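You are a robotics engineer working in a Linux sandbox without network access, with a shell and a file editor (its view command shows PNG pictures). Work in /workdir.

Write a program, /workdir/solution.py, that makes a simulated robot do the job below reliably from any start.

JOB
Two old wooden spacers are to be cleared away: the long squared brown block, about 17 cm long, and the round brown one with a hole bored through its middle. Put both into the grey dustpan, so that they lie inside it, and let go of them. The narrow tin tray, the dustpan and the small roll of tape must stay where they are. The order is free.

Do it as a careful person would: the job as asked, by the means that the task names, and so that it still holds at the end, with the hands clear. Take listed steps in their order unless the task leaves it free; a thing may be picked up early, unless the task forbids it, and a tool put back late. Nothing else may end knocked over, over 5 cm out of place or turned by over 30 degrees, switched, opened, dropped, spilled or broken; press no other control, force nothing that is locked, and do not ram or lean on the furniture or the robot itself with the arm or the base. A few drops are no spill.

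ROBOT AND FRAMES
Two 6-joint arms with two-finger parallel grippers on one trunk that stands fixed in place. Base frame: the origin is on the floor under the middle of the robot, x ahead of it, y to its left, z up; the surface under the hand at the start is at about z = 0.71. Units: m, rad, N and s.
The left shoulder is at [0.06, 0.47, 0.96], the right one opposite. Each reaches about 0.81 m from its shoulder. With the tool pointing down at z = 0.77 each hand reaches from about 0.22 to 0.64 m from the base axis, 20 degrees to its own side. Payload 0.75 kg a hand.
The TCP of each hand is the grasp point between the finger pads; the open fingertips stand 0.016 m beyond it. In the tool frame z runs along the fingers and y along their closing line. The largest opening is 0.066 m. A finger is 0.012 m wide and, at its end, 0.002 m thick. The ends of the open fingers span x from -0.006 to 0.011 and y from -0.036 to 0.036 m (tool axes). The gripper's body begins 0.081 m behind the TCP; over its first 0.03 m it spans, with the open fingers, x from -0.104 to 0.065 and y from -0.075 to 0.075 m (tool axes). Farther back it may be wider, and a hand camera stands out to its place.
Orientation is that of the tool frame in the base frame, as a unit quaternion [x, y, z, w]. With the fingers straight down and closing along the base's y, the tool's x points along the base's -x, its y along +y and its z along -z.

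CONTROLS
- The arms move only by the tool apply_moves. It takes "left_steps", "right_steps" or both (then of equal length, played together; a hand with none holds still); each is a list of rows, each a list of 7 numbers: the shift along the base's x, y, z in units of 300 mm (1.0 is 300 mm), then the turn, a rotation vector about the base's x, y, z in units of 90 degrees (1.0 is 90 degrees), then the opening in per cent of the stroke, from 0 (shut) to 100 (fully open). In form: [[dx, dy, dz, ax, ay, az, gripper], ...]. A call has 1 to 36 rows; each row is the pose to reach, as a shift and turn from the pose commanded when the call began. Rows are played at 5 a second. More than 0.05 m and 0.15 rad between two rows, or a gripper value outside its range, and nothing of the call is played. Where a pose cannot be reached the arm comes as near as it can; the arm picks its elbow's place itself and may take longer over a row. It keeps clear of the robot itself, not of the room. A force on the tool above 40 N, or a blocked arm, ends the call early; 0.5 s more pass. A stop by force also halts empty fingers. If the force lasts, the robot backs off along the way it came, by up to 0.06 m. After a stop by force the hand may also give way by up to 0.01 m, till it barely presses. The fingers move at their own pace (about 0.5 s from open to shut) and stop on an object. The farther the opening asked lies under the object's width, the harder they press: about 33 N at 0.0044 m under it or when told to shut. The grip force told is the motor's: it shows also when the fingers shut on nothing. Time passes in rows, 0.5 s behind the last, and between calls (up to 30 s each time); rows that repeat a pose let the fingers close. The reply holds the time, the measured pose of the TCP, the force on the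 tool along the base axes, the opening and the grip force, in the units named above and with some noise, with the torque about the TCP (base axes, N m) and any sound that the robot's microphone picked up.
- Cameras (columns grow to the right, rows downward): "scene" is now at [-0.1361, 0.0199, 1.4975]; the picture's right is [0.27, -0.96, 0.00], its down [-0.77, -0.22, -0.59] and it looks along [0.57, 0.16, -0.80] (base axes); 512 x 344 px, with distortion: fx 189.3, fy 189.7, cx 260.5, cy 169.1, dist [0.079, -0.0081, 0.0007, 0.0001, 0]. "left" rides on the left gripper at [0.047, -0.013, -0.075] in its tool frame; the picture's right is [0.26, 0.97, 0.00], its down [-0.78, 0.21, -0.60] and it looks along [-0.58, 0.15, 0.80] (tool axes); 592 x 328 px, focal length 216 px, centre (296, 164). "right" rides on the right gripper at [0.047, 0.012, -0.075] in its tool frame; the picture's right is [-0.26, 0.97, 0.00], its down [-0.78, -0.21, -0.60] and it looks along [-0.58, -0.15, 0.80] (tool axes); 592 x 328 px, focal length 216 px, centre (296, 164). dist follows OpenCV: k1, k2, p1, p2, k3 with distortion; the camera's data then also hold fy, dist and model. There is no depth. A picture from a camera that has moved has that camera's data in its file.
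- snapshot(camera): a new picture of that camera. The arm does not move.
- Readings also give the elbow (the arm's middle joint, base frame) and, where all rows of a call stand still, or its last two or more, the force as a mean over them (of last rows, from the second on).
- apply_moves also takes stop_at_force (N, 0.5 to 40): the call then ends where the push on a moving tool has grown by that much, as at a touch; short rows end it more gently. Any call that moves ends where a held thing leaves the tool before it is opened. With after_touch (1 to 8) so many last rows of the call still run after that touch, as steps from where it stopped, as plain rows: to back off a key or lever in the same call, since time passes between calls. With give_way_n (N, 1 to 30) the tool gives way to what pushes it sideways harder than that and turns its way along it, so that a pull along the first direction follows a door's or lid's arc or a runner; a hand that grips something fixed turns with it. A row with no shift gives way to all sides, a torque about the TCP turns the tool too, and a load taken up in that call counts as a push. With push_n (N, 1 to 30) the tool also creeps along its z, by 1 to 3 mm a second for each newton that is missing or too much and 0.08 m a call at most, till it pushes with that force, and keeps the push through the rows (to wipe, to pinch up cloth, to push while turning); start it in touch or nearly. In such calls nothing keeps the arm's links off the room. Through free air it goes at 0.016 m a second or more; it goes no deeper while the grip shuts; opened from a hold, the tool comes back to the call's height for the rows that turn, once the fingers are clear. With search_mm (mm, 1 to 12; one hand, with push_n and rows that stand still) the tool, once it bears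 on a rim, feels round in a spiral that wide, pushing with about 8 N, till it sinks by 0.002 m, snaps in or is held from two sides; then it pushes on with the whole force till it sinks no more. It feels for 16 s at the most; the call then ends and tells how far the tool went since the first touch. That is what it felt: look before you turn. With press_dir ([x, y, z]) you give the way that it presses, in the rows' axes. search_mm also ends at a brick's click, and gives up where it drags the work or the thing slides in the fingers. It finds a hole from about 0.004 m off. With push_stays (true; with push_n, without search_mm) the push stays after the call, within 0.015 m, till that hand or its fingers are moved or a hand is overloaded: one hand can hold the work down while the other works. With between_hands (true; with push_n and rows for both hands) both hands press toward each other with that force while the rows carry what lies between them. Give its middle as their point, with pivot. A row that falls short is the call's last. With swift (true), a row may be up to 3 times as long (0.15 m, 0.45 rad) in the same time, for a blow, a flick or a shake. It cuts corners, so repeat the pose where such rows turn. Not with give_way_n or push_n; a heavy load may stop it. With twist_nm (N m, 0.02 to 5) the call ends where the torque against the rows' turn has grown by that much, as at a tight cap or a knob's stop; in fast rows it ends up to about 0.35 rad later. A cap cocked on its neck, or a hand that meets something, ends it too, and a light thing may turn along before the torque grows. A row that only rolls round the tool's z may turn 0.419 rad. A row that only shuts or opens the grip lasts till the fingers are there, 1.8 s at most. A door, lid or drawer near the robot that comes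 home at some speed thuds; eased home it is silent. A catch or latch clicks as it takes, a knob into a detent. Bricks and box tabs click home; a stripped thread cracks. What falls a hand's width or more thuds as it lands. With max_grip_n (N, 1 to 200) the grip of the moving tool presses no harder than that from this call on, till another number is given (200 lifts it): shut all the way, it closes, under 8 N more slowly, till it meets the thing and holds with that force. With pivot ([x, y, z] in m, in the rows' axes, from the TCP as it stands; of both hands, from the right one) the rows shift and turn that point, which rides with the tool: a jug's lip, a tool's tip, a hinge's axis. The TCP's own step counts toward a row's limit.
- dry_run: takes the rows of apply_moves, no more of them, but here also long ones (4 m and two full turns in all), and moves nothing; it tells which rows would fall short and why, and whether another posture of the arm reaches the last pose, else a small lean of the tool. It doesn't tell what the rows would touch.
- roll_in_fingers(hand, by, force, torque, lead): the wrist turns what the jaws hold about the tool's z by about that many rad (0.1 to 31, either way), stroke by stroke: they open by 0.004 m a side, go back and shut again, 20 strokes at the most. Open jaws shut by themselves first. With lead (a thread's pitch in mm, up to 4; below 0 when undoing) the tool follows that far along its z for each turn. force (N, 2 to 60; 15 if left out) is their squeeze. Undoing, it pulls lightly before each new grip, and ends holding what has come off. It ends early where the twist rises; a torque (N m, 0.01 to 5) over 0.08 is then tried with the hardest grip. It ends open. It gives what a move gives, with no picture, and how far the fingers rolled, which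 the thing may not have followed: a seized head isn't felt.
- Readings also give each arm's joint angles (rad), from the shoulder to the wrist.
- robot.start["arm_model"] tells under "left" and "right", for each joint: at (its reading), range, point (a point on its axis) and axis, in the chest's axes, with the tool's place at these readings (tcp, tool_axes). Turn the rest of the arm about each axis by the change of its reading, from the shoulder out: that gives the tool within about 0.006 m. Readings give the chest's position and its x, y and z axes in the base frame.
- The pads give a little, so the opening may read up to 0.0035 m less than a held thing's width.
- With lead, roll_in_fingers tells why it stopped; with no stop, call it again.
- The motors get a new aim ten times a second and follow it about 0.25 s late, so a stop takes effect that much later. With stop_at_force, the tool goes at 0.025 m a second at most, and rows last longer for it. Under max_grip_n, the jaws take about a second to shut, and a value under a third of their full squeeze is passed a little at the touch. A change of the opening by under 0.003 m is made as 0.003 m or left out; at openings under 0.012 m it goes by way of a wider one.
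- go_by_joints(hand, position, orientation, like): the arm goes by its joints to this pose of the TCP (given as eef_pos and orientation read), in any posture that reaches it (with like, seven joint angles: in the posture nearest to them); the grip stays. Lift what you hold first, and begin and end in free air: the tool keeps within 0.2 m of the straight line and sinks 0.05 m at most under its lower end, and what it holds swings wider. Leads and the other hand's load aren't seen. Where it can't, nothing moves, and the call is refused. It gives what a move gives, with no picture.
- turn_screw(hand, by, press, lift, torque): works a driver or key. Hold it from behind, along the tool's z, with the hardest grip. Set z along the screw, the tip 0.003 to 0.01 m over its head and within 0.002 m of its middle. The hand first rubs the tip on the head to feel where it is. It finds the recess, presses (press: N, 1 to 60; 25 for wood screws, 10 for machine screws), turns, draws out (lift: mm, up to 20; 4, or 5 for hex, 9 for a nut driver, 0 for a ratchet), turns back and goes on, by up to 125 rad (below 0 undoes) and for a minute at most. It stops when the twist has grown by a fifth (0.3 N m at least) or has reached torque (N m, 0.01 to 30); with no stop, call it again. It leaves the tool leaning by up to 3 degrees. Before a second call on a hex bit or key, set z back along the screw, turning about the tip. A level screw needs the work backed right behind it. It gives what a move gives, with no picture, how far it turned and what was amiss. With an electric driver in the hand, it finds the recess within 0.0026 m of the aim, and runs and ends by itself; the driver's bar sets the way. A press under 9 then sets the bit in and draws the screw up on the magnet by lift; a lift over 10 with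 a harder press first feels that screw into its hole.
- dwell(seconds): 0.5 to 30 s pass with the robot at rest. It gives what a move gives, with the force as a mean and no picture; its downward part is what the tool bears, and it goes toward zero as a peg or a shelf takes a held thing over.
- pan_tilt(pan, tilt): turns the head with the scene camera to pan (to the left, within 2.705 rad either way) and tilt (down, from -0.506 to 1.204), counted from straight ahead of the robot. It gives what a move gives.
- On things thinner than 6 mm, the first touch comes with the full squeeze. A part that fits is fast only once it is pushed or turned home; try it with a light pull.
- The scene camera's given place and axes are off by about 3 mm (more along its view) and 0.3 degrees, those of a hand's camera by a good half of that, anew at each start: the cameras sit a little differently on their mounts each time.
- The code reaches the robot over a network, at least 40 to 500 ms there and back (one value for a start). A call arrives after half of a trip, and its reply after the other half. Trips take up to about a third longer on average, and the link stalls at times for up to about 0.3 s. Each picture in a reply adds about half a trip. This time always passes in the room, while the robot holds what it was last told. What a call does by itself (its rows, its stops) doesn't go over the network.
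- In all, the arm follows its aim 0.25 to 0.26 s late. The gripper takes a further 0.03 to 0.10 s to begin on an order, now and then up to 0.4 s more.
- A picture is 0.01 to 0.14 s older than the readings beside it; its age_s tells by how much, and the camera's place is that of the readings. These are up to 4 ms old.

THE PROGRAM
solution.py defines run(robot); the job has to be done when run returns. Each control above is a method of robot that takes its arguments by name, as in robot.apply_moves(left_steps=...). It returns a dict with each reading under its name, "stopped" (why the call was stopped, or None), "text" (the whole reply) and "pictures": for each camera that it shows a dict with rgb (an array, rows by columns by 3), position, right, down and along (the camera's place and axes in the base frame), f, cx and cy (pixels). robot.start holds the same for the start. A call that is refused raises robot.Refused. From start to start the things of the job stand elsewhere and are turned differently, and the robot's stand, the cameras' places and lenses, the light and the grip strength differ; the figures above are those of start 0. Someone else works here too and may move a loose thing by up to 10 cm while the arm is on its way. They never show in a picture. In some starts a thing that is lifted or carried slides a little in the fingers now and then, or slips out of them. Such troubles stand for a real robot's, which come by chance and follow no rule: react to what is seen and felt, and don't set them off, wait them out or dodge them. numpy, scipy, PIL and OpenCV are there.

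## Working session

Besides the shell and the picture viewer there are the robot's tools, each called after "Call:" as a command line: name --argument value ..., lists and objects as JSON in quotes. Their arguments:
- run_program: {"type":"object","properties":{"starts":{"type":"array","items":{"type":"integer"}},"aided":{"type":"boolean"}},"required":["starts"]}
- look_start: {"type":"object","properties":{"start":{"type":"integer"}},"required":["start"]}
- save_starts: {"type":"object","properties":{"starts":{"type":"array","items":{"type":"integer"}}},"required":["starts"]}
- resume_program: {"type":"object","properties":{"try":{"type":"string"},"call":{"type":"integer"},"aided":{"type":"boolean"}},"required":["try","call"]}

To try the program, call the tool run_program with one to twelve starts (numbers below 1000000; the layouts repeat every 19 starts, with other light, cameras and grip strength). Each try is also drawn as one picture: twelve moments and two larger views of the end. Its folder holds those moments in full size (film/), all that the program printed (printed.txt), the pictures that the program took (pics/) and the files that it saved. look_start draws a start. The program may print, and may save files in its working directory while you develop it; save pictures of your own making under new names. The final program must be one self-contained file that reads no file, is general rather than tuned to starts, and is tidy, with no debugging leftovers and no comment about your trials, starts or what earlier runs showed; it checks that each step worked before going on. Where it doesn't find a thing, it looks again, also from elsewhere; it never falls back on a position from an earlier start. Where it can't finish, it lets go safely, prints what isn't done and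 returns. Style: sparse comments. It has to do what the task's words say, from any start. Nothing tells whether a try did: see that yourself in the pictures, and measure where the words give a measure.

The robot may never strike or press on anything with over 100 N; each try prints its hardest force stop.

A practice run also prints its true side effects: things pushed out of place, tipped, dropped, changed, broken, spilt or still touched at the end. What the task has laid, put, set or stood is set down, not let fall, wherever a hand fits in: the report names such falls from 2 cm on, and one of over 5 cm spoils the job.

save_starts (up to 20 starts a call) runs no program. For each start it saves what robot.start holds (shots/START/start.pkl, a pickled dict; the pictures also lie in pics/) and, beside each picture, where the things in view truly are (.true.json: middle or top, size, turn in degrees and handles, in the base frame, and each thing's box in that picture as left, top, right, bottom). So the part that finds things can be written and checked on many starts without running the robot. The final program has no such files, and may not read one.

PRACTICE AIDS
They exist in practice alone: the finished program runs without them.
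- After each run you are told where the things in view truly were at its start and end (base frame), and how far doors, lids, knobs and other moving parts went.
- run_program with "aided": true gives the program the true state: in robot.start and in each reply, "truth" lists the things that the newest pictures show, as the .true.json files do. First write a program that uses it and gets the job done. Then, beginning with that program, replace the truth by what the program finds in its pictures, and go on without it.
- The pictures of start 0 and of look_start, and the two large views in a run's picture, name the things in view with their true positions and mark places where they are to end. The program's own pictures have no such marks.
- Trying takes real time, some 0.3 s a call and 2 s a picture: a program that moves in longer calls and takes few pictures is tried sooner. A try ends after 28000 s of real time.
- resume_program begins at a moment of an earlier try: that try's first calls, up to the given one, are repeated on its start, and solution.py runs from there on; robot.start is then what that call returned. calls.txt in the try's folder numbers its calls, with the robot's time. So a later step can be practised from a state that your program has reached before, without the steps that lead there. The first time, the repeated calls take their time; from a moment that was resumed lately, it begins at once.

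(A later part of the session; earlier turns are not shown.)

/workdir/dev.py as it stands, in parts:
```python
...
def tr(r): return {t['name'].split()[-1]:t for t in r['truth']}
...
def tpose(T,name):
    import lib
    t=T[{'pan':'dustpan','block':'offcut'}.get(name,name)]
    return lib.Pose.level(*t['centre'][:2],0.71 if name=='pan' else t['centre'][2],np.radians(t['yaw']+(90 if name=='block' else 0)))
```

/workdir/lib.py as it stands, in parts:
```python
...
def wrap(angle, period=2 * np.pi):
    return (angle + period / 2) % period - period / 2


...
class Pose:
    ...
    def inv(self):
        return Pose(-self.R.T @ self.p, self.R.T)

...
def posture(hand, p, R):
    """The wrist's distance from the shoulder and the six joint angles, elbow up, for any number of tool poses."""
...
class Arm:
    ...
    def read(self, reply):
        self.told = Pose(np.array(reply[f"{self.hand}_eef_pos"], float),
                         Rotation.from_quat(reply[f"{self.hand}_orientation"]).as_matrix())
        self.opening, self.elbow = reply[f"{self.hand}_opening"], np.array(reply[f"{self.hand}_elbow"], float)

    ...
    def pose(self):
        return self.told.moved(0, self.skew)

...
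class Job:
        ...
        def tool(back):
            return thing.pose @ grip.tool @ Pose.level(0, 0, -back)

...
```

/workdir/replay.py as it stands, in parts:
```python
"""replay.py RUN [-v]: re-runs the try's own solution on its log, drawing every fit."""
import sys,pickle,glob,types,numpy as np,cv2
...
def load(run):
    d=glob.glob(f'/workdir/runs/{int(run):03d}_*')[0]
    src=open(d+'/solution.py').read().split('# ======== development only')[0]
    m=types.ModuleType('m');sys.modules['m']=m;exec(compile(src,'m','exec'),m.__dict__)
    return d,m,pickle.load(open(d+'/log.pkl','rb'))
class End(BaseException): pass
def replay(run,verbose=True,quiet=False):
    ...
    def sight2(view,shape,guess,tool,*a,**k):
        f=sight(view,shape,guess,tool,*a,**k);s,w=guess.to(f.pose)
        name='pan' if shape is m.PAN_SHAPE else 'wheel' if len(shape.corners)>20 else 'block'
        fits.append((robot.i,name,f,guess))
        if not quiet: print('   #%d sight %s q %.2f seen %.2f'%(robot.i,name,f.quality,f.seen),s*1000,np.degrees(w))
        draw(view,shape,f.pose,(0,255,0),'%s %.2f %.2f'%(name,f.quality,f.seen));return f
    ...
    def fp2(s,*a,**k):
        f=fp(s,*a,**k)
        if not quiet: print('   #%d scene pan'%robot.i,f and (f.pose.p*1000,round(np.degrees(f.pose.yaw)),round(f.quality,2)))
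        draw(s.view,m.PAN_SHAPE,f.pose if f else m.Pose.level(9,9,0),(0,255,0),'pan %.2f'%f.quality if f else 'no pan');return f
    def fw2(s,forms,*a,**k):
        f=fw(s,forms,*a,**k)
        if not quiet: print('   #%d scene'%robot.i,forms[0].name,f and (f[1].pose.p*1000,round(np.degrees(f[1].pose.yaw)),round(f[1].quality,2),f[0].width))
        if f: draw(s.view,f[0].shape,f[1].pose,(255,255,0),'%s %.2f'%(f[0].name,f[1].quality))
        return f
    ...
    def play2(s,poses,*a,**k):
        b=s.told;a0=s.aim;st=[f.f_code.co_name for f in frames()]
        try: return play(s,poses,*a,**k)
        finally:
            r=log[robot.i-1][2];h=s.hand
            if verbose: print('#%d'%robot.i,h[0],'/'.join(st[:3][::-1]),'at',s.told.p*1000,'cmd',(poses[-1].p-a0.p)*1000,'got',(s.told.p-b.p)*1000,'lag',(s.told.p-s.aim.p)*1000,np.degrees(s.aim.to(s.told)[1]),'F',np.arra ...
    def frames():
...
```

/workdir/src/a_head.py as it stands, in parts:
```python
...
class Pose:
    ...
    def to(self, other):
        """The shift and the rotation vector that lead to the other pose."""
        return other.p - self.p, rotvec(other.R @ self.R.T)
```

```bash
cd /workdir; python3 - <<'EOF'
s=open('replay.py').read()
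s=s.replace("d=glob.glob(f'/workdir/runs/{int(run):03d}_*')[0]","a,_,b=str(run).partition('.');d=glob.glob(f'/workdir/runs/{int(a):03d}_start{b or \"*\"}')[0]")
s=s.replace("""'reach %.3f'%m.posture(h,s.told.p,s.told.R)[0],r['stopped'] or '')""","""'r %.3f'%m.posture(h,s.told.p,s.told.R)[0],near(r,s.told.p),(r['stopped'] or '')[:70])""")
s=s.replace("""'at',s.told.p*1000,'cmd',(poses[-1].p-a0.p)*1000,'got',(s.told.p-b.p)*1000,'lag',(s.told.p-s.aim.p)*1000,np.degrees(s.aim.to(s.told)[1]),'F',np.array(r[h+'_force']),""","""'at',I(s.told.p*1000),'cmd',I((poses[-1].p-a0.p)*1000),'got',I((s.told.p-b.p)*1000),'lag',I((s.told.p-s.aim.p)*1000),'F',I(r[h+'_force']),""")
s=s.replace("'/'.join(st[:3][::-1])","'/'.join(st[:2][::-1])")
s=s.replace("class End(","""def I(v): return ','.join('%d'%round(x) for x in v)
def near(r,p):
    T=[t for t in r.get('truth',[]) if 'wood' in t['name']]
    if not T: return ''
    t=min(T,key=lambda t:np.linalg.norm(t['centre']-p))
    return '| %s y%d t%d'%(I((t['centre']-p)*1000),t['yaw'],t['tilt'])
class End(""")
s=s.replace("if not quiet: print('   #%d sight %s q %.2f seen %.2f'%(robot.i,name,f.quality,f.seen),s*1000,np.degrees(w))","if not quiet: print('   #%d sight %s q %.2f seen %.2f'%(robot.i,name,f.quality,f.seen),I(s*1000),'rot',I(np.degrees(w)),'rel',I((f.pose.p-tool.p)*1000))")
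s=s.replace("f and (f.pose.p*1000,round(np.degrees(f.pose.yaw)),round(f.quality,2)))","f and '%s %d q%.2f s%.2f'%(I(f.pose.p[:2]*1000),np.degrees(f.pose.yaw),f.quality,f.seen))")
s=s.replace("f and (f[1].pose.p*1000,round(np.degrees(f[1].pose.yaw)),round(f[1].quality,2),f[0].width))","f and '%s %d q%.2f w%.3f'%(I(f[1].pose.p*1000),np.degrees(f[1].pose.yaw),f[1].quality,f[0].width))")
open('replay.py','w').write(s)
EOF
python3 replay.py 10.0 -v | cut -c1-210 | head -120
```

```text
#1 l park/travel at 252,520,1006 cmd -143,376,41 got -141,375,47 lag 2,-1,6 F 13,2,3 op 66.1 r 0.316 | 43,-278,-266 y74 t0 
#2 r park/travel at 249,-521,1008 cmd -11,-394,-76 got -12,-395,-68 lag -1,-1,8 F 0,2,7 op 66.1 r 0.315 | 201,219,-269 y-90 t0 
   #4 scene block 449,-301,737 -1 q0.79 w0.035
   #4 scene wheel 292,240,742 0 q1.00 w0.043
   #4 scene pan 585,-64 -170 q0.82 s1.00
   PLAN block r c=3.7 tilt 10 off [-0.001  0.   ] lean 0 reach 0.393>0.547 bend 0.5>0.9 roll 0.6>0.5 at [0.058 0.074]
#5 r grasp/travel at 420,-304,875 cmd 177,220,-127 got 171,217,-133 lag -6,-4,2 F -12,-7,2 op 52.1 r 0.383 | 30,3,-136 y-90 t0 
#6 r grasp/travel at 430,-300,844 cmd 6,0,-34 got 10,4,-31 lag -2,0,6 F -2,-1,5 op 52.1 r 0.385 | 20,-2,-105 y-90 t0 
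   #7 sight block q 1.00 seen 0.77 -1,3,-3 rot 0,0,0 rel 18,2,-110
   #7 sight block q 0.86 seen 0.71 17,-4,-7 rot 0,-1,0 rel 36,-4,-121
#8 r grasp/nudge at 434,-300,804 cmd 8,2,-38 got 4,0,-40 lag -6,-2,4 F -11,-5,4 op 52.1 r 0.384 | 16,-2,-65 y-90 t0 
#9 r grasp/nudge at 442,-298,783 cmd 8,2,-20 got 8,2,-21 lag -6,-1,3 F -11,-5,5 op 52.1 r 0.390 | 8,-4,-44 y-90 t0 
   #10 sight block q 1.00 seen 0.78 2,-2,0 rot 0,0,0 rel 10,-3,-49
#11 r settle/nudge at 446,-300,783 cmd 3,-3,0 got 4,-2,0 lag -5,-1,3 F -12,-4,4 op 52.1 r 0.392 | 4,-2,-44 y-90 t0 
#12 r advance/nudge at 446,-301,771 cmd 1,-1,-12 got 0,-1,-12 lag -6,-1,3 F -12,-5,5 op 52.1 r 0.392 | 4,-1,-32 y-90 t0 
#13 r advance/nudge at 449,-302,760 cmd 3,0,-12 got 3,-1,-11 lag -6,-2,4 F -9,-6,6 op 52.1 r 0.394 | 1,0,-21 y-90 t0 
#14 r advance/nudge at 450,-300,746 cmd 2,1,-13 got 0,1,-14 lag -7,-2,3 F -11,-4,6 op 52.1 r 0.396 | 0,-2,-7 y-90 t0 
#15 r grasp/set_jaws at 450,-300,746 cmd 0,0,0 got 1,0,0 lag -7,-2,3 F -11,-3,4 op 34.4 r 0.397 | 0,-1,-8 y-90 t0 
#16 r rise/nudge at 448,-302,821 cmd 0,0,90 got -2,-1,74 lag 0,0,0 F -3,-1,-1 op 0.0 r 0.404 | -6,4,-82 y-94 t0 stopped in row 9 (right hand): the held thing left the tool; the comma
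the right arm stopped: stopped in row 9 (right hand): the held thing left the tool; the commanded pose is now the measured one
#17 r let_go/set_jaws at 448,-302,821 cmd 0,0,0 got 0,0,0 lag 0,0,0 F -3,-1,0 op 52.1 r 0.404 | -6,4,-82 y-94 t0 
#18 r rise/nudge at 439,-304,859 cmd -7,1,49 got -9,-2,38 lag -2,-3,-11 F -1,-2,-10 op 52.1 r 0.408 | 3,6,-120 y-94 t0 
#19 r rise/nudge at 442,-301,872 cmd 2,3,11 got 3,3,13 lag -1,-3,-9 F 6,2,-6 op 52.1 r 0.408 | 0,3,-133 y-94 t0 
#20 r rise/nudge at 442,-300,919 cmd 0,0,50 got 1,0,47 lag 0,-2,-12 F -2,-2,-9 op 52.1 r 0.425 | 0,2,-180 y-94 t0 
#21 r park/travel at 255,-519,1005 cmd -192,-222,69 got -187,-219,85 lag 5,1,5 F 10,-2,2 op 52.1 r 0.316 | 187,221,-266 y-94 t0 
   #23 scene block 444,-298,737 -3 q0.97 w0.035
   #23 scene wheel 292,240,742 0 q1.00 w0.043
   #23 scene pan 585,-64 -170 q0.79 s1.00
   PLAN block r c=3.7 tilt 10 off [-0.001  0.   ] lean 0 reach 0.390>0.547 bend 0.5>0.9 roll 0.7>0.5 at [0.058 0.074]
#24 r grasp/travel at 420,-300,876 cmd 172,223,-127 got 164,220,-129 lag -2,-3,3 F -12,-7,2 op 52.1 r 0.385 | 22,2,-137 y-94 t0 
#25 r grasp/travel at 429,-295,846 cmd 6,0,-34 got 9,5,-30 lag 1,2,8 F 3,2,7 op 52.1 r 0.384 | 13,-3,-107 y-94 t0 
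   #26 sight block q 1.00 seen 0.73 -4,5,-3 rot 0,1,-1 rel 11,1,-112
   #26 sight block q 0.75 seen 0.67 8,-3,0 rot 0,1,-1 rel 23,-7,-117
#27 r grasp/nudge at 428,-296,802 cmd 1,1,-40 got -2,-1,-44 lag -2,0,4 F -7,-4,5 op 52.1 r 0.383 | 15,-2,-63 y-94 t0 
#28 r grasp/nudge at 432,-294,784 cmd 7,2,-18 got 5,2,-18 lag -3,0,4 F -13,-5,5 op 52.1 r 0.385 | 10,-4,-45 y-94 t0 
   #29 sight block q 1.00 seen 0.79 3,-2,0 rot 0,0,0 rel 12,-2,-49
#30 r settle/nudge at 437,-296,784 cmd 5,-2,1 got 4,-2,0 lag -3,0,3 F -12,-5,4 op 52.1 r 0.387 | 5,-2,-45 y-94 t0 
#31 r advance/nudge at 440,-297,772 cmd 2,0,-12 got 3,-1,-12 lag -3,0,4 F -11,-6,6 op 52.1 r 0.388 | 3,-1,-33 y-94 t0 
#32 r advance/nudge at 441,-297,760 cmd 2,0,-13 got 2,0,-12 lag -3,0,4 F -11,-5,6 op 52.1 r 0.393 | 1,-1,-21 y-94 t0 
#33 r advance/nudge at 446,-299,750 cmd 2,0,-13 got 5,-2,-10 lag 0,-2,7 F -13,-7,12 op 51.5 r 0.393 | -4,1,-11 y-94 t0 
#34 r grasp/set_jaws at 447,-298,749 cmd 0,0,0 got 1,0,-1 lag 1,-2,6 F -4,-3,10 op 34.4 r 0.393 | -4,1,-10 y-94 t0 
#35 r rise/nudge at 442,-300,809 cmd 0,0,90 got -5,-1,60 lag 0,0,0 F -1,0,-1 op 0.0 r 0.397 | -5,-1,-70 y-94 t0 stopped in row 7 (right hand): the held thing left the tool; the comma
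the right arm stopped: stopped in row 7 (right hand): the held thing left the tool; the commanded pose is now the measured one
#36 r let_go/set_jaws at 442,-300,809 cmd 0,0,0 got 0,0,0 lag 0,0,0 F -1,0,-1 op 51.8 r 0.397 | -5,-1,-70 y-94 t0 
#37 r rise/nudge at 431,-302,847 cmd -8,1,49 got -11,-2,38 lag -3,-3,-11 F -2,-2,-10 op 51.8 r 0.399 | 6,1,-108 y-94 t0 
#38 r rise/nudge at 435,-299,858 cmd 3,3,11 got 4,3,11 lag -3,-3,-12 F -2,0,-9 op 51.8 r 0.401 | 2,-2,-119 y-94 t0 
#39 r rise/nudge at 437,-298,908 cmd 0,0,50 got 2,1,51 lag -1,-3,-11 F 0,-2,-10 op 51.8 r 0.417 | 0,-3,-169 y-94 t0 
#40 r park/travel at 255,-519,1005 cmd -188,-225,81 got -182,-221,96 lag 5,1,5 F 10,-2,2 op 51.8 r 0.317 | 182,218,-266 y-94 t0 
   #42 scene block 439,-301,737 -4 q0.96 w0.035
   #42 scene wheel 292,240,742 0 q1.00 w0.043
   #42 scene pan 585,-64 -170 q0.86 s1.00
   PLAN block r c=3.8 tilt 10 off [-0.001  0.   ] lean 0 reach 0.384>0.547 bend 0.5>0.9 roll 0.7>0.5 at [0.058 0.074]
#43 r grasp/travel at 414,-301,876 cmd 167,221,-127 got 160,218,-129 lag -2,-2,3 F -11,-7,1 op 51.8 r 0.381 | 23,0,-137 y-94 t0 
#44 r grasp/travel at 424,-297,846 cmd 6,-1,-34 got 10,5,-30 lag 2,3,8 F 3,2,6 op 51.8 r 0.380 | 13,-4,-107 y-94 t0 
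   #45 sight block q 1.00 seen 0.73 -3,5,-4 rot 0,1,-1 rel 12,0,-113
   #45 sight block q 0.71 seen 0.77 9,-3,-3 rot 0,0,-1 rel 24,-8,-120
#46 r grasp/nudge at 426,-296,804 cmd 2,1,-41 got 2,0,-42 lag 2,3,6 F 2,2,6 op 51.8 r 0.379 | 11,-5,-65 y-94 t0 
#47 r grasp/nudge at 428,-298,782 cmd 4,0,-20 got 2,-2,-22 lag -1,1,5 F -4,-2,5 op 51.8 r 0.379 | 9,-3,-43 y-94 t0 
   #48 sight block q 1.00 seen 0.79 3,-2,1 rot 0,0,0 rel 12,-1,-48
#49 r settle/nudge at 432,-300,782 cmd 5,-1,1 got 4,-2,0 lag -2,-1,4 F -13,-5,3 op 51.8 r 0.382 | 5,-1,-43 y-94 t0 
#50 r advance/nudge at 434,-299,770 cmd 3,1,-12 got 3,1,-12 lag -3,-1,3 F -11,-5,6 op 51.8 r 0.385 | 3,-2,-31 y-94 t0 
#51 r advance/nudge at 438,-298,759 cmd 3,0,-11 got 4,1,-11 lag -2,0,3 F -9,-3,6 op 51.8 r 0.385 | -1,-3,-20 y-94 t0 
#52 r advance/nudge at 438,-300,749 cmd 2,-1,-12 got 0,-1,-10 lag -3,0,5 F -11,-5,9 op 51.5 r 0.387 | -1,-1,-10 y-94 t0 
#53 r grasp/set_jaws at 439,-300,748 cmd 0,0,0 got 2,0,-1 lag -2,0,4 F -10,-5,6 op 34.4 r 0.388 | 0,0,-9 y-95 t0 
#54 r rise/nudge at 436,-303,820 cmd 0,0,90 got -3,-3,72 lag -5,-3,-14 F 0,0,-12 op 34.4 r 0.396 | 0,-1,-9 y-95 t2 
#55 r rise/nudge at 440,-300,838 cmd 3,3,18 got 4,3,18 lag -4,-4,-14 F 3,1,-10 op 34.4 r 0.396 | 1,-1,-9 y-95 t1 
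   #56 sight block q 1.00 seen 0.38 1,1,1 rot 1,-2,0 rel 2,1,-12
#57 r place/travel at 527,-153,836 cmd 83,146,-11 got 87,147,-2 lag 0,-2,-5 F -20,-15,-2 op 34.4 r 0.546 | 1,-1,-10 y-80 t3 
   #58 sight block q 0.97 seen 0.38 0,1,0 rot 1,1,0 rel 1,2,-12
   #59 scene pan 585,-64 -170 q0.95 s0.72
#60 r place/nudge at 525,-152,809 cmd 0,1,-13 got -2,1,-27 lag -2,-3,-18 F 16,12,-4 op 34.4 r 0.534 | 1,-1,-9 y-79 t4 
#61 r advance/nudge at 526,-152,799 cmd 2,1,-9 got 1,1,-10 lag -2,-4,-18 F 17,12,-5 op 34.4 r 0.528 | 2,-1,-10 y-80 t5 
#62 r advance/nudge at 529,-150,800 cmd 0,0,-9 got 2,2,1 lag 0,-2,-9 F 6,3,-2 op 34.4 r 0.528 | 1,-1,-10 y-80 t6 
the block met something on its way down
#63 r rise/nudge at 524,-154,818 cmd 0,0,38 got -5,-4,19 lag -5,-6,-29 F -1,-1,-10 op 34.4 r 0.531 | 1,-1,-9 y-80 t4 
#64 r rise/nudge at 529,-149,837 cmd 5,4,20 got 6,5,19 lag -4,-5,-29 F 2,2,-9 op 34.4 r 0.534 | 2,-1,-10 y-80 t5 
#65 r put_back/travel at 438,-298,828 cmd -94,-156,-29 got -92,-150,-9 lag -2,1,-9 F 15,8,-6 op 34.4 r 0.397 | -1,-2,-18 y-94 t2 
#66 r advance/nudge at 442,-298,823 cmd 2,-1,-16 got 4,0,-5 lag 1,2,1 F 7,5,0 op 34.4 r 0.391 | 0,-1,-18 y-95 t2 
#67 r advance/nudge at 440,-301,802 cmd -3,-1,-26 got -2,-2,-21 lag 2,1,6 F 4,1,4 op 34.4 r 0.388 | 0,0,-19 y-94 t2 
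#68 r advance/nudge at 438,-300,780 cmd -1,1,-21 got -2,0,-22 lag 1,1,5 F 3,1,4 op 34.4 r 0.387 | 0,-1,-18 y-95 t1 
#69 r advance/nudge at 438,-301,765 cmd 1,1,-14 got -1,0,-15 lag 0,0,4 F -1,-1,4 op 34.4 r 0.387 | -1,0,-19 y-94 t1 
#70 r lower/nudge at 438,-301,761 cmd 0,0,-5 got 1,0,-4 lag 1,0,5 F 1,0,4 op 34.4 r 0.387 | -1,0,-19 y-94 t1 
#71 r lower/nudge at 439,-301,758 cmd 0,0,-5 got 0,0,-3 lag 1,0,7 F -6,-4,11 op 34.4 r 0.387 | -1,0,-19 y-94 t1 
#72 r lower/nudge at 440,-300,758 cmd 0,0,-5 got 1,0,0 lag 2,0,12 F -9,-5,18 op 34.4 r 0.387 | -1,0,-18 y-94 t1 
#73 r lower/nudge at 442,-300,757 cmd 0,0,-5 got 2,1,0 lag 4,1,16 F -10,-6,24 op 34.4 r 0.387 | -2,1,-18 y-94 t0 
#74 r lower/nudge at 442,-299,757 cmd 0,0,8 got 0,0,0 lag 4,1,8 F -8,-4,8 op 34.4 r 0.387 | -2,0,-18 y-94 t0 
#75 r let_go/set_jaws at 442,-300,757 cmd 0,0,0 got 0,0,0 lag 4,1,8 F -2,-1,-1 op 52.4 r 0.387 | -2,1,-18 y-94 t0 
#76 r rise/nudge at 429,-302,790 cmd -8,0,49 got -12,-2,33 lag 0,-2,-8 F 10,4,-8 op 52.4 r 0.383 | 11,3,-51 y-94 t0 
#77 r rise/nudge at 431,-301,805 cmd 4,2,16 got 2,1,15 lag -2,-3,-10 F 4,2,-9 op 52.4 r 0.383 | 9,2,-66 y-94 t0 
#78 r rise/nudge at 430,-300,853 cmd 0,0,50 got -1,0,48 lag -3,-2,-12 F -1,-2,-9 op 52.4 r 0.390 | 10,1,-114 y-94 t0 
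#79 r park/travel at 252,-517,1000 cmd -183,-222,135 got -178,-217,147 lag 2,3,0 F 2,2,-9 op 52.4 r 0.313 | 188,218,-261 y-94 t0 
   #81 scene block 442,-299,737 -4 q0.97 w0.035
   #81 scene wheel 292,240,742 0 q1.00 w0.043
   #81 scene pan 585,-64 -170 q0.81 s1.00
   PLAN block r c=3.7 tilt 10 off [-0.001  0.   ] lean 0 reach 0.388>0.547 bend 0.5>0.9 roll 0.7>0.5 at [0.058 0.074]
#82 r grasp/travel at 417,-299,876 cmd 169,223,-127 got 165,218,-124 lag -2,-2,3 F -11,-7,1 op 52.4 r 0.384 | 23,0,-137 y-94 t0 
#83 r grasp/travel at 427,-295,846 cmd 6,0,-34 got 10,4,-30 lag 2,3,7 F 2,2,7 op 52.4 r 0.383 | 13,-4,-107 y-94 t0 
   #84 sight block q 1.00 seen 0.73 -3,4,-3 rot 0,1,-1 rel 12,0,-112
   #84 sight block q 0.74 seen 0.67 12,-4,-3 rot 0,0,0 rel 26,-8,-120
#85 r grasp/nudge at 429,-296,804 cmd 2,0,-40 got 2,-2,-42 lag 2,1,5 F -3,-2,3 op 52.4 r 0.381 | 11,-3,-64 y-94 t0 
#86 r grasp/nudge at 428,-296,782 cmd 4,2,-19 got -1,0,-22 lag -2,0,3 F -12,-5,4 op 52.4 r 0.381 | 12,-3,-43 y-94 t0 
   #87 sight block q 1.00 seen 0.80 2,-2,0 rot 0,0,0 rel 14,-1,-48
#88 r settle/nudge at 435,-297,783 cmd 7,-1,1 got 7,-1,1 lag -2,0,3 F -11,-5,5 op 52.4 r 0.386 | 5,-2,-44 y-94 t0 
#89 r advance/nudge at 437,-297,772 cmd 2,0,-12 got 2,0,-11 lag -2,0,4 F -12,-6,5 op 52.4 r 0.387 | 3,-2,-33 y-94 t0 
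#90 r advance/nudge at 439,-298,759 cmd 2,-1,-13 got 2,-1,-13 lag -3,1,3 F -12,-6,6 op 52.4 r 0.388 | 1,-2,-20 y-94 t0 
#91 r advance/nudge at 444,-298,750 cmd 2,0,-12 got 4,-1,-9 lag -1,0,6 F -9,-4,10 op 52.1 r 0.390 | -3,-1,-11 y-94 t0 
#92 r grasp/set_jaws at 444,-298,749 cmd 0,0,0 got 0,0,-1 lag -1,0,5 F -13,-6,7 op 34.4 r 0.390 | -3,0,-10 y-94 t0 
#93 r rise/nudge at 440,-301,822 cmd 0,0,90 got -3,-3,73 lag 0,0,0 F -2,-1,-1 op 0.0 r 0.398 | -1,-2,-83 y-100 t0 stopped in row 9 (right hand): the held thing left the tool; the comma
the right arm stopped: stopped in row 9 (right hand): the held thing left the tool; the commanded pose is now the measured one
#94 r let_go/set_jaws at 440,-301,822 cmd 0,0,0 got 0,0,0 lag 0,0,0 F -3,-2,-1 op 51.8 r 0.398 | -1,-2,-83 y-100 t0 
#95 r rise/nudge at 430,-302,860 cmd -8,2,49 got -10,-2,38 lag -3,-3,-12 F -1,-2,-10 op 51.8 r 0.401 | 9,-1,-121 y-100 t0 
#96 r rise/nudge at 434,-298,873 cmd 3,3,12 got 4,4,13 lag -2,-3,-11 F 3,1,-7 op 51.8 r 0.404 | 5,-5,-134 y-100 t0 
#97 r rise/nudge at 436,-298,923 cmd 0,0,50 got 2,1,50 lag 0,-2,-11 F 1,0,-8 op 51.8 r 0.422 | 3,-6,-184 y-100 t0 
#98 r park/travel at 255,-518,1003 cmd -186,-224,67 got -181,-221,80 lag 5,2,3 F 11,-1,2 op 51.8 r 0.315 | 184,215,-264 y-100 t0 
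   #100 scene block 441,-305,737 168 q0.90 w0.035
   #100 scene wheel 292,240,742 0 q1.00 w0.043
   #100 scene pan 585,-64 -170 q0.81 s1.00
   PLAN block r c=3.7 tilt 10 off [-0.001  0.   ] lean 0 reach 0.387>0.547 bend 0.5>0.9 roll 0.8>0.5 at [0.058 0.074]
#101 r grasp/travel at 418,-303,875 cmd 169,220,-127 got 162,215,-128 lag -2,-3,2 F -11,-8,2 op 51.8 r 0.385 | 21,0,-136 y-100 t0 
#102 r grasp/travel at 428,-299,846 cmd 6,-1,-34 got 10,4,-29 lag 2,3,7 F 3,2,6 op 51.8 r 0.385 | 11,-4,-107 y-100 t0 
```

View /workdir/runs/010_start0/film.png

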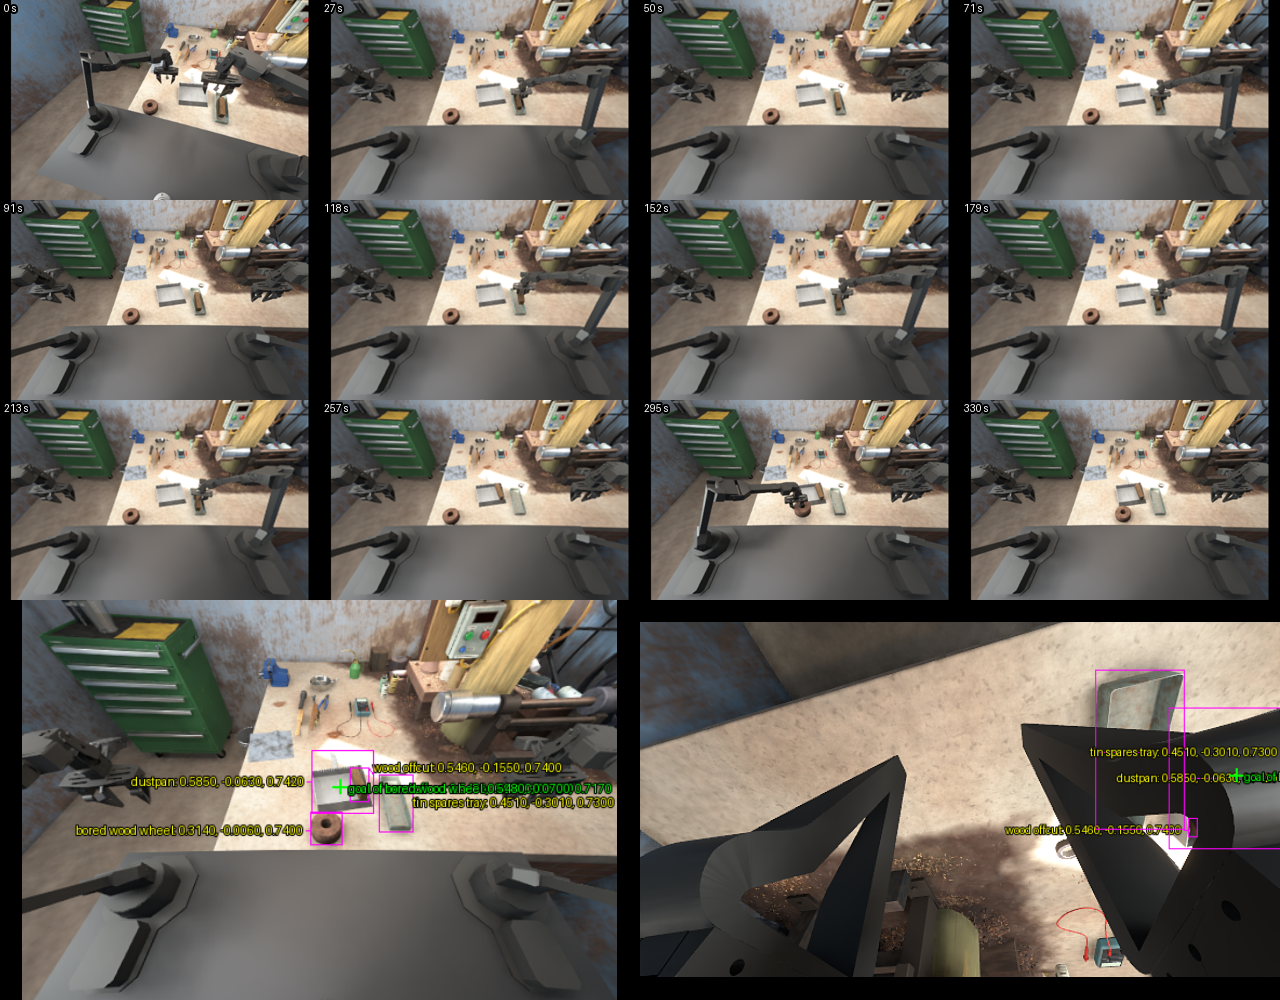

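```bash
cd /workdir; cat > creep.py <<'EOF'
import sys
from replay import *
import lib
for run in sys.argv[1:]:
    d,m,(start,log)=load(run);print('==',run)
    T={};last={};t=0
    for i,(n,k,r) in enumerate(log,1):
        if not isinstance(r,dict) or 'truth' not in r: continue
        T.update(tr(r));t=r.get('t',t)
        if 'dustpan' not in T or 'left_eef_pos' not in r: continue
        P=tpose(T,'pan')
        for nm,key in(('block','offcut'),('wheel','wheel')):
            if key not in tr(r): continue
            l=P.inv()@tpose(T,nm)
            if -0.06<l.p[0]<0.2 and abs(l.p[1])<0.13 and l.p[2]<0.045:
                dist=min(np.linalg.norm(np.array(r[h+'_eef_pos'])-T[key]['centre']) for h in('left','right'))
                if nm not in last or np.linalg.norm(l.p-last[nm])>0.0025:
                    print('  #%d t%.0f'%(i,t),nm,I(l.p*1000),'yaw %d'%np.degrees(lib.wrap(l.yaw,np.pi)),'tilt',T[key]['tilt'],T[key]['foot_top_z'],'hand %d'%(dist*1000),'pan',I(P.p[:2]*1000),T['dustpan']['yaw']);last[nm]=l.p
EOF
python3 creep.py 10.0 10.1 10.3 10.4 10.5 10.6 10.7 10.8 10.9
```

```text
== 10.0
  #121 t237 block 59,85,41 yaw 0 tilt 5 [0.719, 0.783] hand 31 pan 585,-63 -170.0
  #122 t238 block 58,85,35 yaw 0 tilt 2 [0.717, 0.774] hand 32 pan 585,-63 -170.0
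  #124 t241 block 57,84,31 yaw 0 tilt 2 [0.713, 0.768] hand 31 pan 585,-63 -170.0
== 10.1
  #27 t44 block 66,76,44 yaw 0 tilt 2 [0.729, 0.78] hand 16 pan 515,-127 -174.0
  #28 t45 block 65,77,40 yaw 0 tilt 2 [0.724, 0.775] hand 15 pan 515,-127 -174.0
  #29 t46 block 65,77,34 yaw 0 tilt 2 [0.719, 0.77] hand 16 pan 515,-127 -174.0
  #30 t47 block 64,77,31 yaw 0 tilt 2 [0.714, 0.769] hand 16 pan 515,-127 -174.0
  #32 t49 block 61,75,31 yaw 0 tilt 2 [0.713, 0.769] hand 15 pan 515,-127 -174.0
== 10.3
  #26 t49 block 44,75,45 yaw 0 tilt 4 [0.726, 0.785] hand 14 pan 479,-108 92.0
  #27 t50 block 45,71,42 yaw 0 tilt 3 [0.723, 0.78] hand 13 pan 479,-109 92.0
  #29 t53 block 46,68,41 yaw 0 tilt 2 [0.724, 0.779] hand 14 pan 479,-109 92.0
  #31 t56 block 43,70,30 yaw 0 tilt 1 [0.713, 0.767] hand 23 pan 479,-109 92.0
  #65 t112 wheel 73,-36,42 yaw 27 tilt 6 [0.715, 0.79] hand 40 pan 479,-109 92.0
  #66 t113 wheel 71,-37,42 yaw 27 tilt 6 [0.714, 0.79] hand 39 pan 479,-109 92.0
  #69 t118 wheel 63,-36,34 yaw 27 tilt 0 [0.713, 0.775] hand 50 pan 479,-109 92.0
  #70 t120 wheel 66,-21,34 yaw 18 tilt 0 [0.713, 0.775] hand 69 pan 479,-104 93.0
== 10.4
  #32 t50 block 60,-77,39 yaw -3 tilt 2 [0.721, 0.778] hand 9 pan 418,4 -73.0
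  #33 t51 block 60,-76,35 yaw -3 tilt 2 [0.717, 0.774] hand 9 pan 418,4 -73.0
  #35 t53 block 59,-75,31 yaw -3 tilt 2 [0.713, 0.768] hand 8 pan 418,4 -73.0
  #86 t128 wheel 49,32,41 yaw 75 tilt 4 [0.717, 0.785] hand 36 pan 418,4 -73.0
  #87 t130 wheel 49,32,37 yaw 75 tilt 4 [0.713, 0.781] hand 36 pan 418,4 -73.0
  #90 t132 wheel 51,34,38 yaw 75 tilt 4 [0.713, 0.782] hand 36 pan 418,4 -73.0
  #91 t134 wheel 51,34,34 yaw 75 tilt 0 [0.713, 0.774] hand 38 pan 418,4 -73.0
  #92 t136 wheel 42,29,34 yaw 75 tilt 0 [0.713, 0.774] hand 59 pan 418,4 -73.0
== 10.5
  #31 t47 block 48,-79,30 yaw 1 tilt 2 [0.713, 0.768] hand 29 pan 375,35 11.0
  #62 t90 wheel 42,27,42 yaw 81 tilt 6 [0.713, 0.791] hand 46 pan 375,35 11.0
  #64 t92 wheel 44,25,41 yaw 81 tilt 6 [0.711, 0.79] hand 46 pan 375,35 11.0
  #66 t96 wheel 44,25,34 yaw 81 tilt 0 [0.713, 0.774] hand 49 pan 375,35 11.0
== 10.6
  #30 t46 block 72,82,44 yaw -1 tilt 6 [0.726, 0.782] hand 10 pan 561,80 174.0
  #31 t47 block 72,83,38 yaw -1 tilt 6 [0.721, 0.776] hand 11 pan 561,80 174.0
  #32 t48 block 73,84,34 yaw -1 tilt 6 [0.717, 0.771] hand 11 pan 561,80 174.0
  #34 t50 block 70,82,33 yaw -1 tilt 7 [0.713, 0.772] hand 11 pan 561,80 174.0
  #36 t53 block 70,78,31 yaw 0 tilt 2 [0.713, 0.768] hand 10 pan 561,80 174.0
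  #37 t55 block 71,82,31 yaw 0 tilt 2 [0.713, 0.768] hand 35 pan 558,77 173.0
  #39 t58 block 71,86,31 yaw 0 tilt 2 [0.713, 0.768] hand 99 pan 558,77 173.0
  #41 t64 block 73,97,31 yaw 0 tilt 2 [0.713, 0.768] hand 535 pan 558,77 173.0
  #42 t65 block 73,100,31 yaw 0 tilt 2 [0.713, 0.768] hand 611 pan 558,77 173.0
  #45 t73 block 73,103,31 yaw 0 tilt 2 [0.713, 0.768] hand 394 pan 558,77 173.0
  #70 t101 wheel 70,-23,43 yaw 31 tilt 4 [0.717, 0.789] hand 41 pan 558,77 173.0
  #71 t102 wheel 71,-22,38 yaw 31 tilt 4 [0.712, 0.783] hand 40 pan 558,77 173.0
  #75 t106 wheel 68,-22,35 yaw 32 tilt 2 [0.713, 0.778] hand 43 pan 558,77 173.0
  #76 t108 wheel 71,-23,36 yaw 32 tilt 2 [0.713, 0.778] hand 59 pan 558,77 173.0
== 10.7
  #43 t88 block 60,-81,42 yaw 0 tilt 4 [0.723, 0.782] hand 12 pan 506,-8 4.0
  #47 t94 block 66,-73,31 yaw 4 tilt 2 [0.713, 0.768] hand 32 pan 506,-8 4.0
  #48 t96 block 66,-70,31 yaw 4 tilt 2 [0.713, 0.768] hand 79 pan 506,-8 4.0
  #49 t98 block 67,-66,31 yaw 4 tilt 2 [0.713, 0.768] hand 125 pan 506,-8 4.0
  #50 t103 block 67,-59,31 yaw 4 tilt 2 [0.713, 0.768] hand 369 pan 506,-8 4.0
  #51 t108 block 68,-52,31 yaw 4 tilt 2 [0.713, 0.768] hand 602 pan 506,-8 4.0
  #52 t110 block 69,-48,31 yaw 4 tilt 2 [0.713, 0.768] hand 629 pan 506,-8 4.0
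  #55 t119 block 70,-34,31 yaw 4 tilt 2 [0.713, 0.768] hand 490 pan 506,-8 4.0
  #56 t121 block 69,-29,31 yaw 4 tilt 2 [0.713, 0.768] hand 442 pan 506,-8 4.0
  #59 t125 block 70,-22,31 yaw 4 tilt 2 [0.713, 0.768] hand 394 pan 506,-8 4.0
  #60 t127 block 71,-19,31 yaw 4 tilt 2 [0.713, 0.768] hand 384 pan 506,-8 4.0
  #62 t129 block 71,-15,31 yaw 2 tilt 2 [0.713, 0.768] hand 381 pan 506,-8 4.0
  #63 t131 block 71,-11,31 yaw 2 tilt 2 [0.713, 0.768] hand 400 pan 506,-8 4.0
  #65 t134 block 72,-5,31 yaw 2 tilt 2 [0.713, 0.768] hand 409 pan 506,-8 4.0
  #66 t139 block 73,5,31 yaw 2 tilt 2 [0.713, 0.768] hand 603 pan 506,-8 4.0
  #67 t142 block 74,10,31 yaw 0 tilt 2 [0.713, 0.768] hand 663 pan 506,-8 4.0
  #68 t143 block 74,13,31 yaw 0 tilt 2 [0.713, 0.768] hand 661 pan 506,-8 4.0
== 10.8
  #27 t48 block 51,76,43 yaw -4 tilt 4 [0.725, 0.782] hand 5 pan 466,-22 71.0
  #31 t53 block 58,72,31 yaw -8 tilt 2 [0.713, 0.768] hand 31 pan 466,-22 71.0
  #70 t125 block 61,86,31 yaw -2 tilt 2 [0.713, 0.768] hand 124 pan 466,-22 71.0
  #71 t127 block 61,83,31 yaw -2 tilt 2 [0.713, 0.768] hand 123 pan 466,-22 71.0
  #71 t127 wheel 79,-1,36 yaw -10 tilt 2 [0.713, 0.778] hand 75 pan 466,-22 71.0
  #72 t129 block 62,79,31 yaw -2 tilt 2 [0.713, 0.768] hand 138 pan 466,-22 71.0
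== 10.9
  #47 t95 block 46,-70,34 yaw 8 tilt 6 [0.714, 0.775] hand 16 pan 489,-14 51.0
  #52 t103 block 57,-79,31 yaw 6 tilt 2 [0.713, 0.768] hand 47 pan 489,-14 51.0
  #85 t167 wheel 40,35,41 yaw 70 tilt 7 [0.712, 0.791] hand 49 pan 489,-14 51.0
  #87 t169 wheel 40,32,41 yaw 70 tilt 7 [0.711, 0.79] hand 49 pan 489,-14 51.0
  #88 t171 block 57,-76,31 yaw 6 tilt 2 [0.713, 0.768] hand 143 pan 489,-14 51.0
  #89 t173 wheel 40,34,34 yaw 70 tilt 0 [0.713, 0.774] hand 50 pan 489,-14 51.0
```

```bash
cd /workdir; python3 replay.py 10.1 -v | cut -c1-190 | sed -n '42,100p'; echo ......; python3 replay.py 10.1 -v | cut -c1-190 | grep -B7 -A1 "met something" | head -24
```

```text
   #40 scene wheel 327,101,742 0 q0.97 w0.043
   #40 scene pan 512,-129 -174 q0.99 s0.65
   PLAN wheel r c=1.8 tilt 18 off [0.004 0.04 ] lean 0 reach 0.560>0.468 bend 0.9>0.7 roll -0.7>-1.2 at [ 0.059 -0.03 ]
#42 r grasp/travel at 294,56,880 cmd 43,580,-119 got 43,575,-122 lag 0,-4,-1 F -9,-20,0 op 66.0 r 0.538 | 37,48,-140 y78 t0 
#43 r grasp/travel at 292,64,846 cmd -2,11,-33 got -2,9,-34 lag 0,-6,-1 F -9,-18,2 op 66.0 r 0.540 | 40,39,-106 y78 t0 
   #44 sight wheel q 1.00 seen 0.81 8,0,-8 rot -2,-1,0 rel 43,37,-112
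#45 r grasp/nudge at 296,86,812 cmd 6,19,-34 got 5,21,-34 lag -1,-4,-1 F -12,-22,2 op 66.0 r 0.558 | 35,18,-72 y78 t0 
#46 r grasp/nudge at 296,90,791 cmd -1,5,-21 got 0,4,-21 lag 0,-5,-2 F -10,-21,4 op 66.0 r 0.563 | 35,14,-51 y78 t0 
   #47 sight wheel q 0.99 seen 0.65 -1,-1,0 rot 0,0,0 rel 37,14,-56
#48 r advance/nudge at 295,94,780 cmd -2,3,-12 got -2,4,-11 lag 1,-3,0 F -1,-2,5 op 66.0 r 0.563 | 36,10,-40 y78 t0 
#49 r advance/nudge at 292,94,766 cmd -1,3,-14 got -2,0,-15 lag 0,-6,-1 F -6,-16,5 op 66.0 r 0.563 | 39,10,-25 y78 t0 
#50 r advance/nudge at 293,102,755 cmd 0,6,-11 got 1,8,-11 lag 0,-5,-1 F -11,-25,3 op 66.0 r 0.570 | 38,2,-15 y78 t0 
#51 r grasp/set_jaws at 293,102,755 cmd 0,0,0 got 0,0,0 lag 0,-5,-1 F -7,-16,4 op 45.6 r 0.570 | 39,3,-15 y79 t0 
#52 r rise/nudge at 288,95,805 cmd 0,0,90 got -5,-7,50 lag -5,-12,-42 F 5,11,-14 op 43.8 r 0.575 | 38,9,-19 y85 t10 
#53 r rise/nudge at 292,99,819 cmd 5,7,40 got 4,4,15 lag 0,0,0 F -8,-18,-2 op 43.6 r 0.578 | 38,9,-20 y85 t11 stopped in row 5 (right hand): the force on the tool passed its limit 
the right arm stopped: stopped in row 5 (right hand): the force on the tool passed its limit at 40 N (the readings are from after the stop); the commanded pose is now the measured one
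#54 r rise/nudge at 287,91,818 cmd 0,0,25 got -4,-8,-1 lag -4,-8,-26 F -1,-2,-11 op 43.6 r 0.578 | 38,9,-21 y85 t10 
#55 r rise/nudge at 292,100,837 cmd 4,8,26 got 5,9,19 lag -4,-6,-34 F 0,1,-14 op 43.6 r 0.583 | 38,9,-20 y86 t11 
#56 r rise/nudge at 291,97,834 cmd -1,-1,7 got -1,-4,-3 lag 0,0,0 F -2,-5,-2 op 43.6 r 0.582 | 38,8,-20 y86 t11 stopped in row 2 (right hand): the force on the tool passed its limit 
#57 r let_go/set_jaws at 290,93,826 cmd 0,0,0 got -2,-4,-8 lag -2,-4,-8 F 2,5,-3 op 65.6 r 0.580 | 38,14,-86 y81 t0 
#58 r rise/nudge at 293,84,868 cmd 4,-11,48 got 3,-9,41 lag -3,-1,-15 F 14,30,-1 op 65.6 r 0.580 | 35,23,-128 y81 t0 
#59 r rise/nudge at 295,83,875 cmd 1,-2,7 got 2,-1,8 lag -2,0,-15 F 12,28,-2 op 65.6 r 0.579 | 33,24,-135 y81 t0 
#60 r rise/nudge at 295,84,929 cmd 0,0,50 got 0,1,54 lag -2,1,-11 F 2,5,-3 op 65.6 r 0.592 | 33,23,-189 y81 t0 
the right arm stopped: stopped in row 2 (right hand): the force on the tool passed its limit at 40 N (the readings are from after the stop); the commanded pose is now the measured one
#62 r park/travel at 249,-517,1012 cmd -47,-603,60 got -46,-601,83 lag -1,3,12 F 1,1,-8 op 65.6 r 0.316 | 213,309,-271 y-84 t2 
   #64 scene block 467,-210,737 5 q0.91 w0.035
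   #64 scene wheel 324,104,742 0 q0.99 w0.043
   #64 scene pan 512,-129 -174 q0.93 s0.65
   PLAN wheel r c=1.9 tilt 18 off [0.004 0.04 ] lean 0 reach 0.562>0.468 bend 0.9>0.7 roll -0.7>-1.2 at [ 0.059 -0.03 ]
#66 r grasp/travel at 291,62,890 cmd 41,583,-119 got 43,578,-121 lag 1,-2,9 F -10,-19,-2 op 65.6 r 0.538 | 37,46,-150 y81 t0 
#67 r grasp/travel at 290,70,858 cmd -2,11,-33 got -2,9,-33 lag 1,-4,10 F -9,-17,2 op 65.6 r 0.540 | 39,37,-118 y81 t0 
   #68 sight wheel q 1.00 seen 0.79 8,0,-8 rot -2,-1,0 rel 43,34,-123
#69 r grasp/nudge at 293,89,811 cmd 5,17,-45 got 4,19,-47 lag 0,-2,8 F -10,-23,2 op 65.6 r 0.560 | 35,18,-71 y81 t0 
#70 r grasp/nudge at 292,93,791 cmd 0,5,-19 got -1,4,-20 lag -1,-3,8 F -8,-21,4 op 65.6 r 0.564 | 36,14,-51 y81 t0 
   #71 sight wheel q 0.99 seen 0.64 -1,-1,0 rot 0,0,0 rel 38,14,-56
#72 r advance/nudge at 292,97,781 cmd -1,3,-12 got 0,4,-10 lag 0,-2,10 F -3,-10,5 op 65.6 r 0.565 | 36,10,-41 y81 t0 
#73 r advance/nudge at 290,98,765 cmd -2,3,-14 got -2,2,-17 lag 0,-4,8 F -9,-20,5 op 65.6 r 0.566 | 38,9,-25 y81 t0 
#74 r advance/nudge at 290,104,755 cmd 0,6,-10 got 0,6,-9 lag -1,-4,8 F -9,-22,5 op 65.6 r 0.571 | 38,3,-15 y81 t0 
#75 r grasp/set_jaws at 290,105,756 cmd 0,0,0 got 0,1,0 lag -1,-3,8 F -12,-24,5 op 45.6 r 0.571 | 39,3,-15 y81 t0 
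#76 r rise/nudge at 286,103,819 cmd 0,0,90 got -4,-2,63 lag 0,0,0 F -9,-19,-1 op 0.0 r 0.578 | 36,4,-79 y92 t0 stopped in row 9 (right hand): the held thing left the tool; the comma
the right arm stopped: stopped in row 9 (right hand): the held thing left the tool; the commanded pose is now the measured one
#77 r let_go/set_jaws at 285,103,818 cmd 0,0,0 got -1,0,-1 lag -1,0,-1 F 7,15,2 op 66.0 r 0.578 | 37,4,-78 y92 t0 
#78 r rise/nudge at 289,89,849 cmd 4,-14,48 got 4,-14,31 lag -1,0,-17 F 11,27,-4 op 66.0 r 0.573 | 33,18,-109 y92 t0 
#79 r rise/nudge at 288,88,863 cmd 0,0,17 got -1,-1,14 lag -2,-2,-20 F 6,13,-5 op 66.0 r 0.575 | 34,19,-123 y92 t0 
#80 r rise/nudge at 289,91,914 cmd 0,0,50 got 1,4,51 lag -1,2,-19 F -1,-2,-8 op 66.0 r 0.588 | 33,16,-174 y92 t0 
#82 r park/travel at 250,-515,1008 cmd -40,-610,67 got -39,-606,94 lag 0,5,8 F 2,0,-6 op 66.0 r 0.315 | 212,307,-267 y-84 t2 
   #84 scene block 467,-210,737 6 q0.90 w0.035
   #84 scene wheel 318,105,742 1 q1.00 w0.043
   #84 scene pan 512,-129 -174 q0.96 s0.66
   PLAN wheel r c=1.8 tilt 18 off [0.004 0.04 ] lean 0 reach 0.560>0.468 bend 0.9>0.7 roll -0.8>-1.3 at [ 0.059 -0.03 ]
#86 r grasp/travel at 288,64,889 cmd 36,582,-119 got 38,578,-119 lag 2,1,8 F -10,-20,-1 op 66.0 r 0.541 | 34,43,-149 y92 t0 
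#87 r grasp/travel at 284,72,855 cmd -2,11,-33 got -4,9,-34 lag 0,-1,7 F -8,-18,1 op 66.0 r 0.543 | 38,35,-115 y92 t0 
   #88 sight wheel q 1.00 seen 0.76 8,0,-8 rot -2,-1,0 rel 42,32,-120
#89 r grasp/nudge at 288,87,812 cmd 5,13,-42 got 5,15,-43 lag 0,1,6 F -11,-22,2 op 66.0 r 0.557 | 34,20,-72 y92 t0 
#90 r grasp/nudge at 287,91,791 cmd -1,5,-20 got -1,4,-21 lag 0,0,6 F -10,-20,4 op 66.0 r 0.561 | 35,16,-51 y92 t0 
   #91 sight wheel q 0.99 seen 0.66 -1,-1,0 rot 0,0,0 rel 37,16,-56
#92 r advance/nudge at 287,96,782 cmd -1,4,-12 got 0,5,-9 lag 1,1,9 F -2,-5,5 op 66.0 r 0.562 | 35,11,-42 y92 t0 
#93 r advance/nudge at 285,96,765 cmd -2,3,-15 got -2,0,-17 lag 1,-2,7 F -9,-20,6 op 66.0 r 0.563 | 37,11,-25 y92 t0 
#94 r advance/nudge at 284,104,755 cmd -1,7,-10 got -1,9,-10 lag 1,-1,7 F -1,-3,4 op 66.0 r 0.569 | 39,3,-15 y92 t0 
......
   #120 sight wheel q 0.92 seen 0.22 -2,0,1 rot 2,-2,0 rel -2,40,-17
#121 r place/travel at 415,-129,837 cmd 115,-181,-21 got 112,-175,-8 lag -5,1,-15 F 12,14,-8 op 41.8 r 0.522 | 27,24,-21 y48 t5 
   #122 sight wheel q 0.92 seen 0.24 0,1,0 rot 1,-1,0 rel 28,25,-21
   #123 scene pan 513,-130 -174 q1.00 s0.45
#124 r place/nudge at 421,-133,827 cmd 6,-2,-9 got 6,-3,-10 lag -5,0,-16 F 16,16,-9 op 41.8 r 0.511 | 29,25,-18 y47 t1 
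#125 r advance/nudge at 421,-132,820 cmd 0,2,-10 got 0,1,-7 lag -6,-1,-12 F 15,16,-9 op 41.8 r 0.507 | 29,25,-18 y47 t1 
#126 r advance/nudge at 422,-131,820 cmd 0,1,-14 got 1,1,0 lag -5,-1,1 F -8,-8,-2 op 41.8 r 0.506 | 29,26,-17 y47 t1 
the wheel met something on its way down
#127 r rise/nudge at 420,-133,826 cmd 0,0,26 got -3,-3,6 lag -7,-3,-19 F 0,0,-13 op 41.8 r 0.510 | 28,25,-19 y47 t2 
--
   #162 sight wheel q 0.95 seen 0.21 -2,-1,2 rot 2,-1,0 rel -3,39,-16
#163 r place/travel at 416,-131,835 cmd 116,-180,-23 got 114,-176,-11 lag -4,0,-15 F 16,16,-11 op 40.8 r 0.523 | 27,24,-19 y52 t4 
   #164 sight wheel q 0.95 seen 0.21 0,0,0 rot 0,-1,0 rel 28,24,-20
   #165 scene pan 513,-131 -174 q0.95 s0.49
#166 r place/nudge at 421,-132,826 cmd 5,0,-9 got 4,-1,-9 lag -5,-2,-16 F 17,17,-10 op 40.8 r 0.511 | 28,25,-16 y51 t1 
#167 r advance/nudge at 421,-130,821 cmd 1,1,-11 got 1,2,-5 lag -5,-1,-10 F 13,13,-8 op 40.8 r 0.508 | 29,25,-16 y51 t1 
#168 r advance/nudge at 423,-129,821 cmd 0,0,-16 got 2,1,0 lag -4,0,6 F -7,-7,-1 op 40.8 r 0.508 | 28,25,-15 y51 t2 
the wheel met something on its way down
#169 r rise/nudge at 421,-131,827 cmd 0,0,24 got -2,-2,7 lag -5,-2,-11 F -4,-5,-10 op 40.8 r 0.512 | 28,25,-16 y51 t1 
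```

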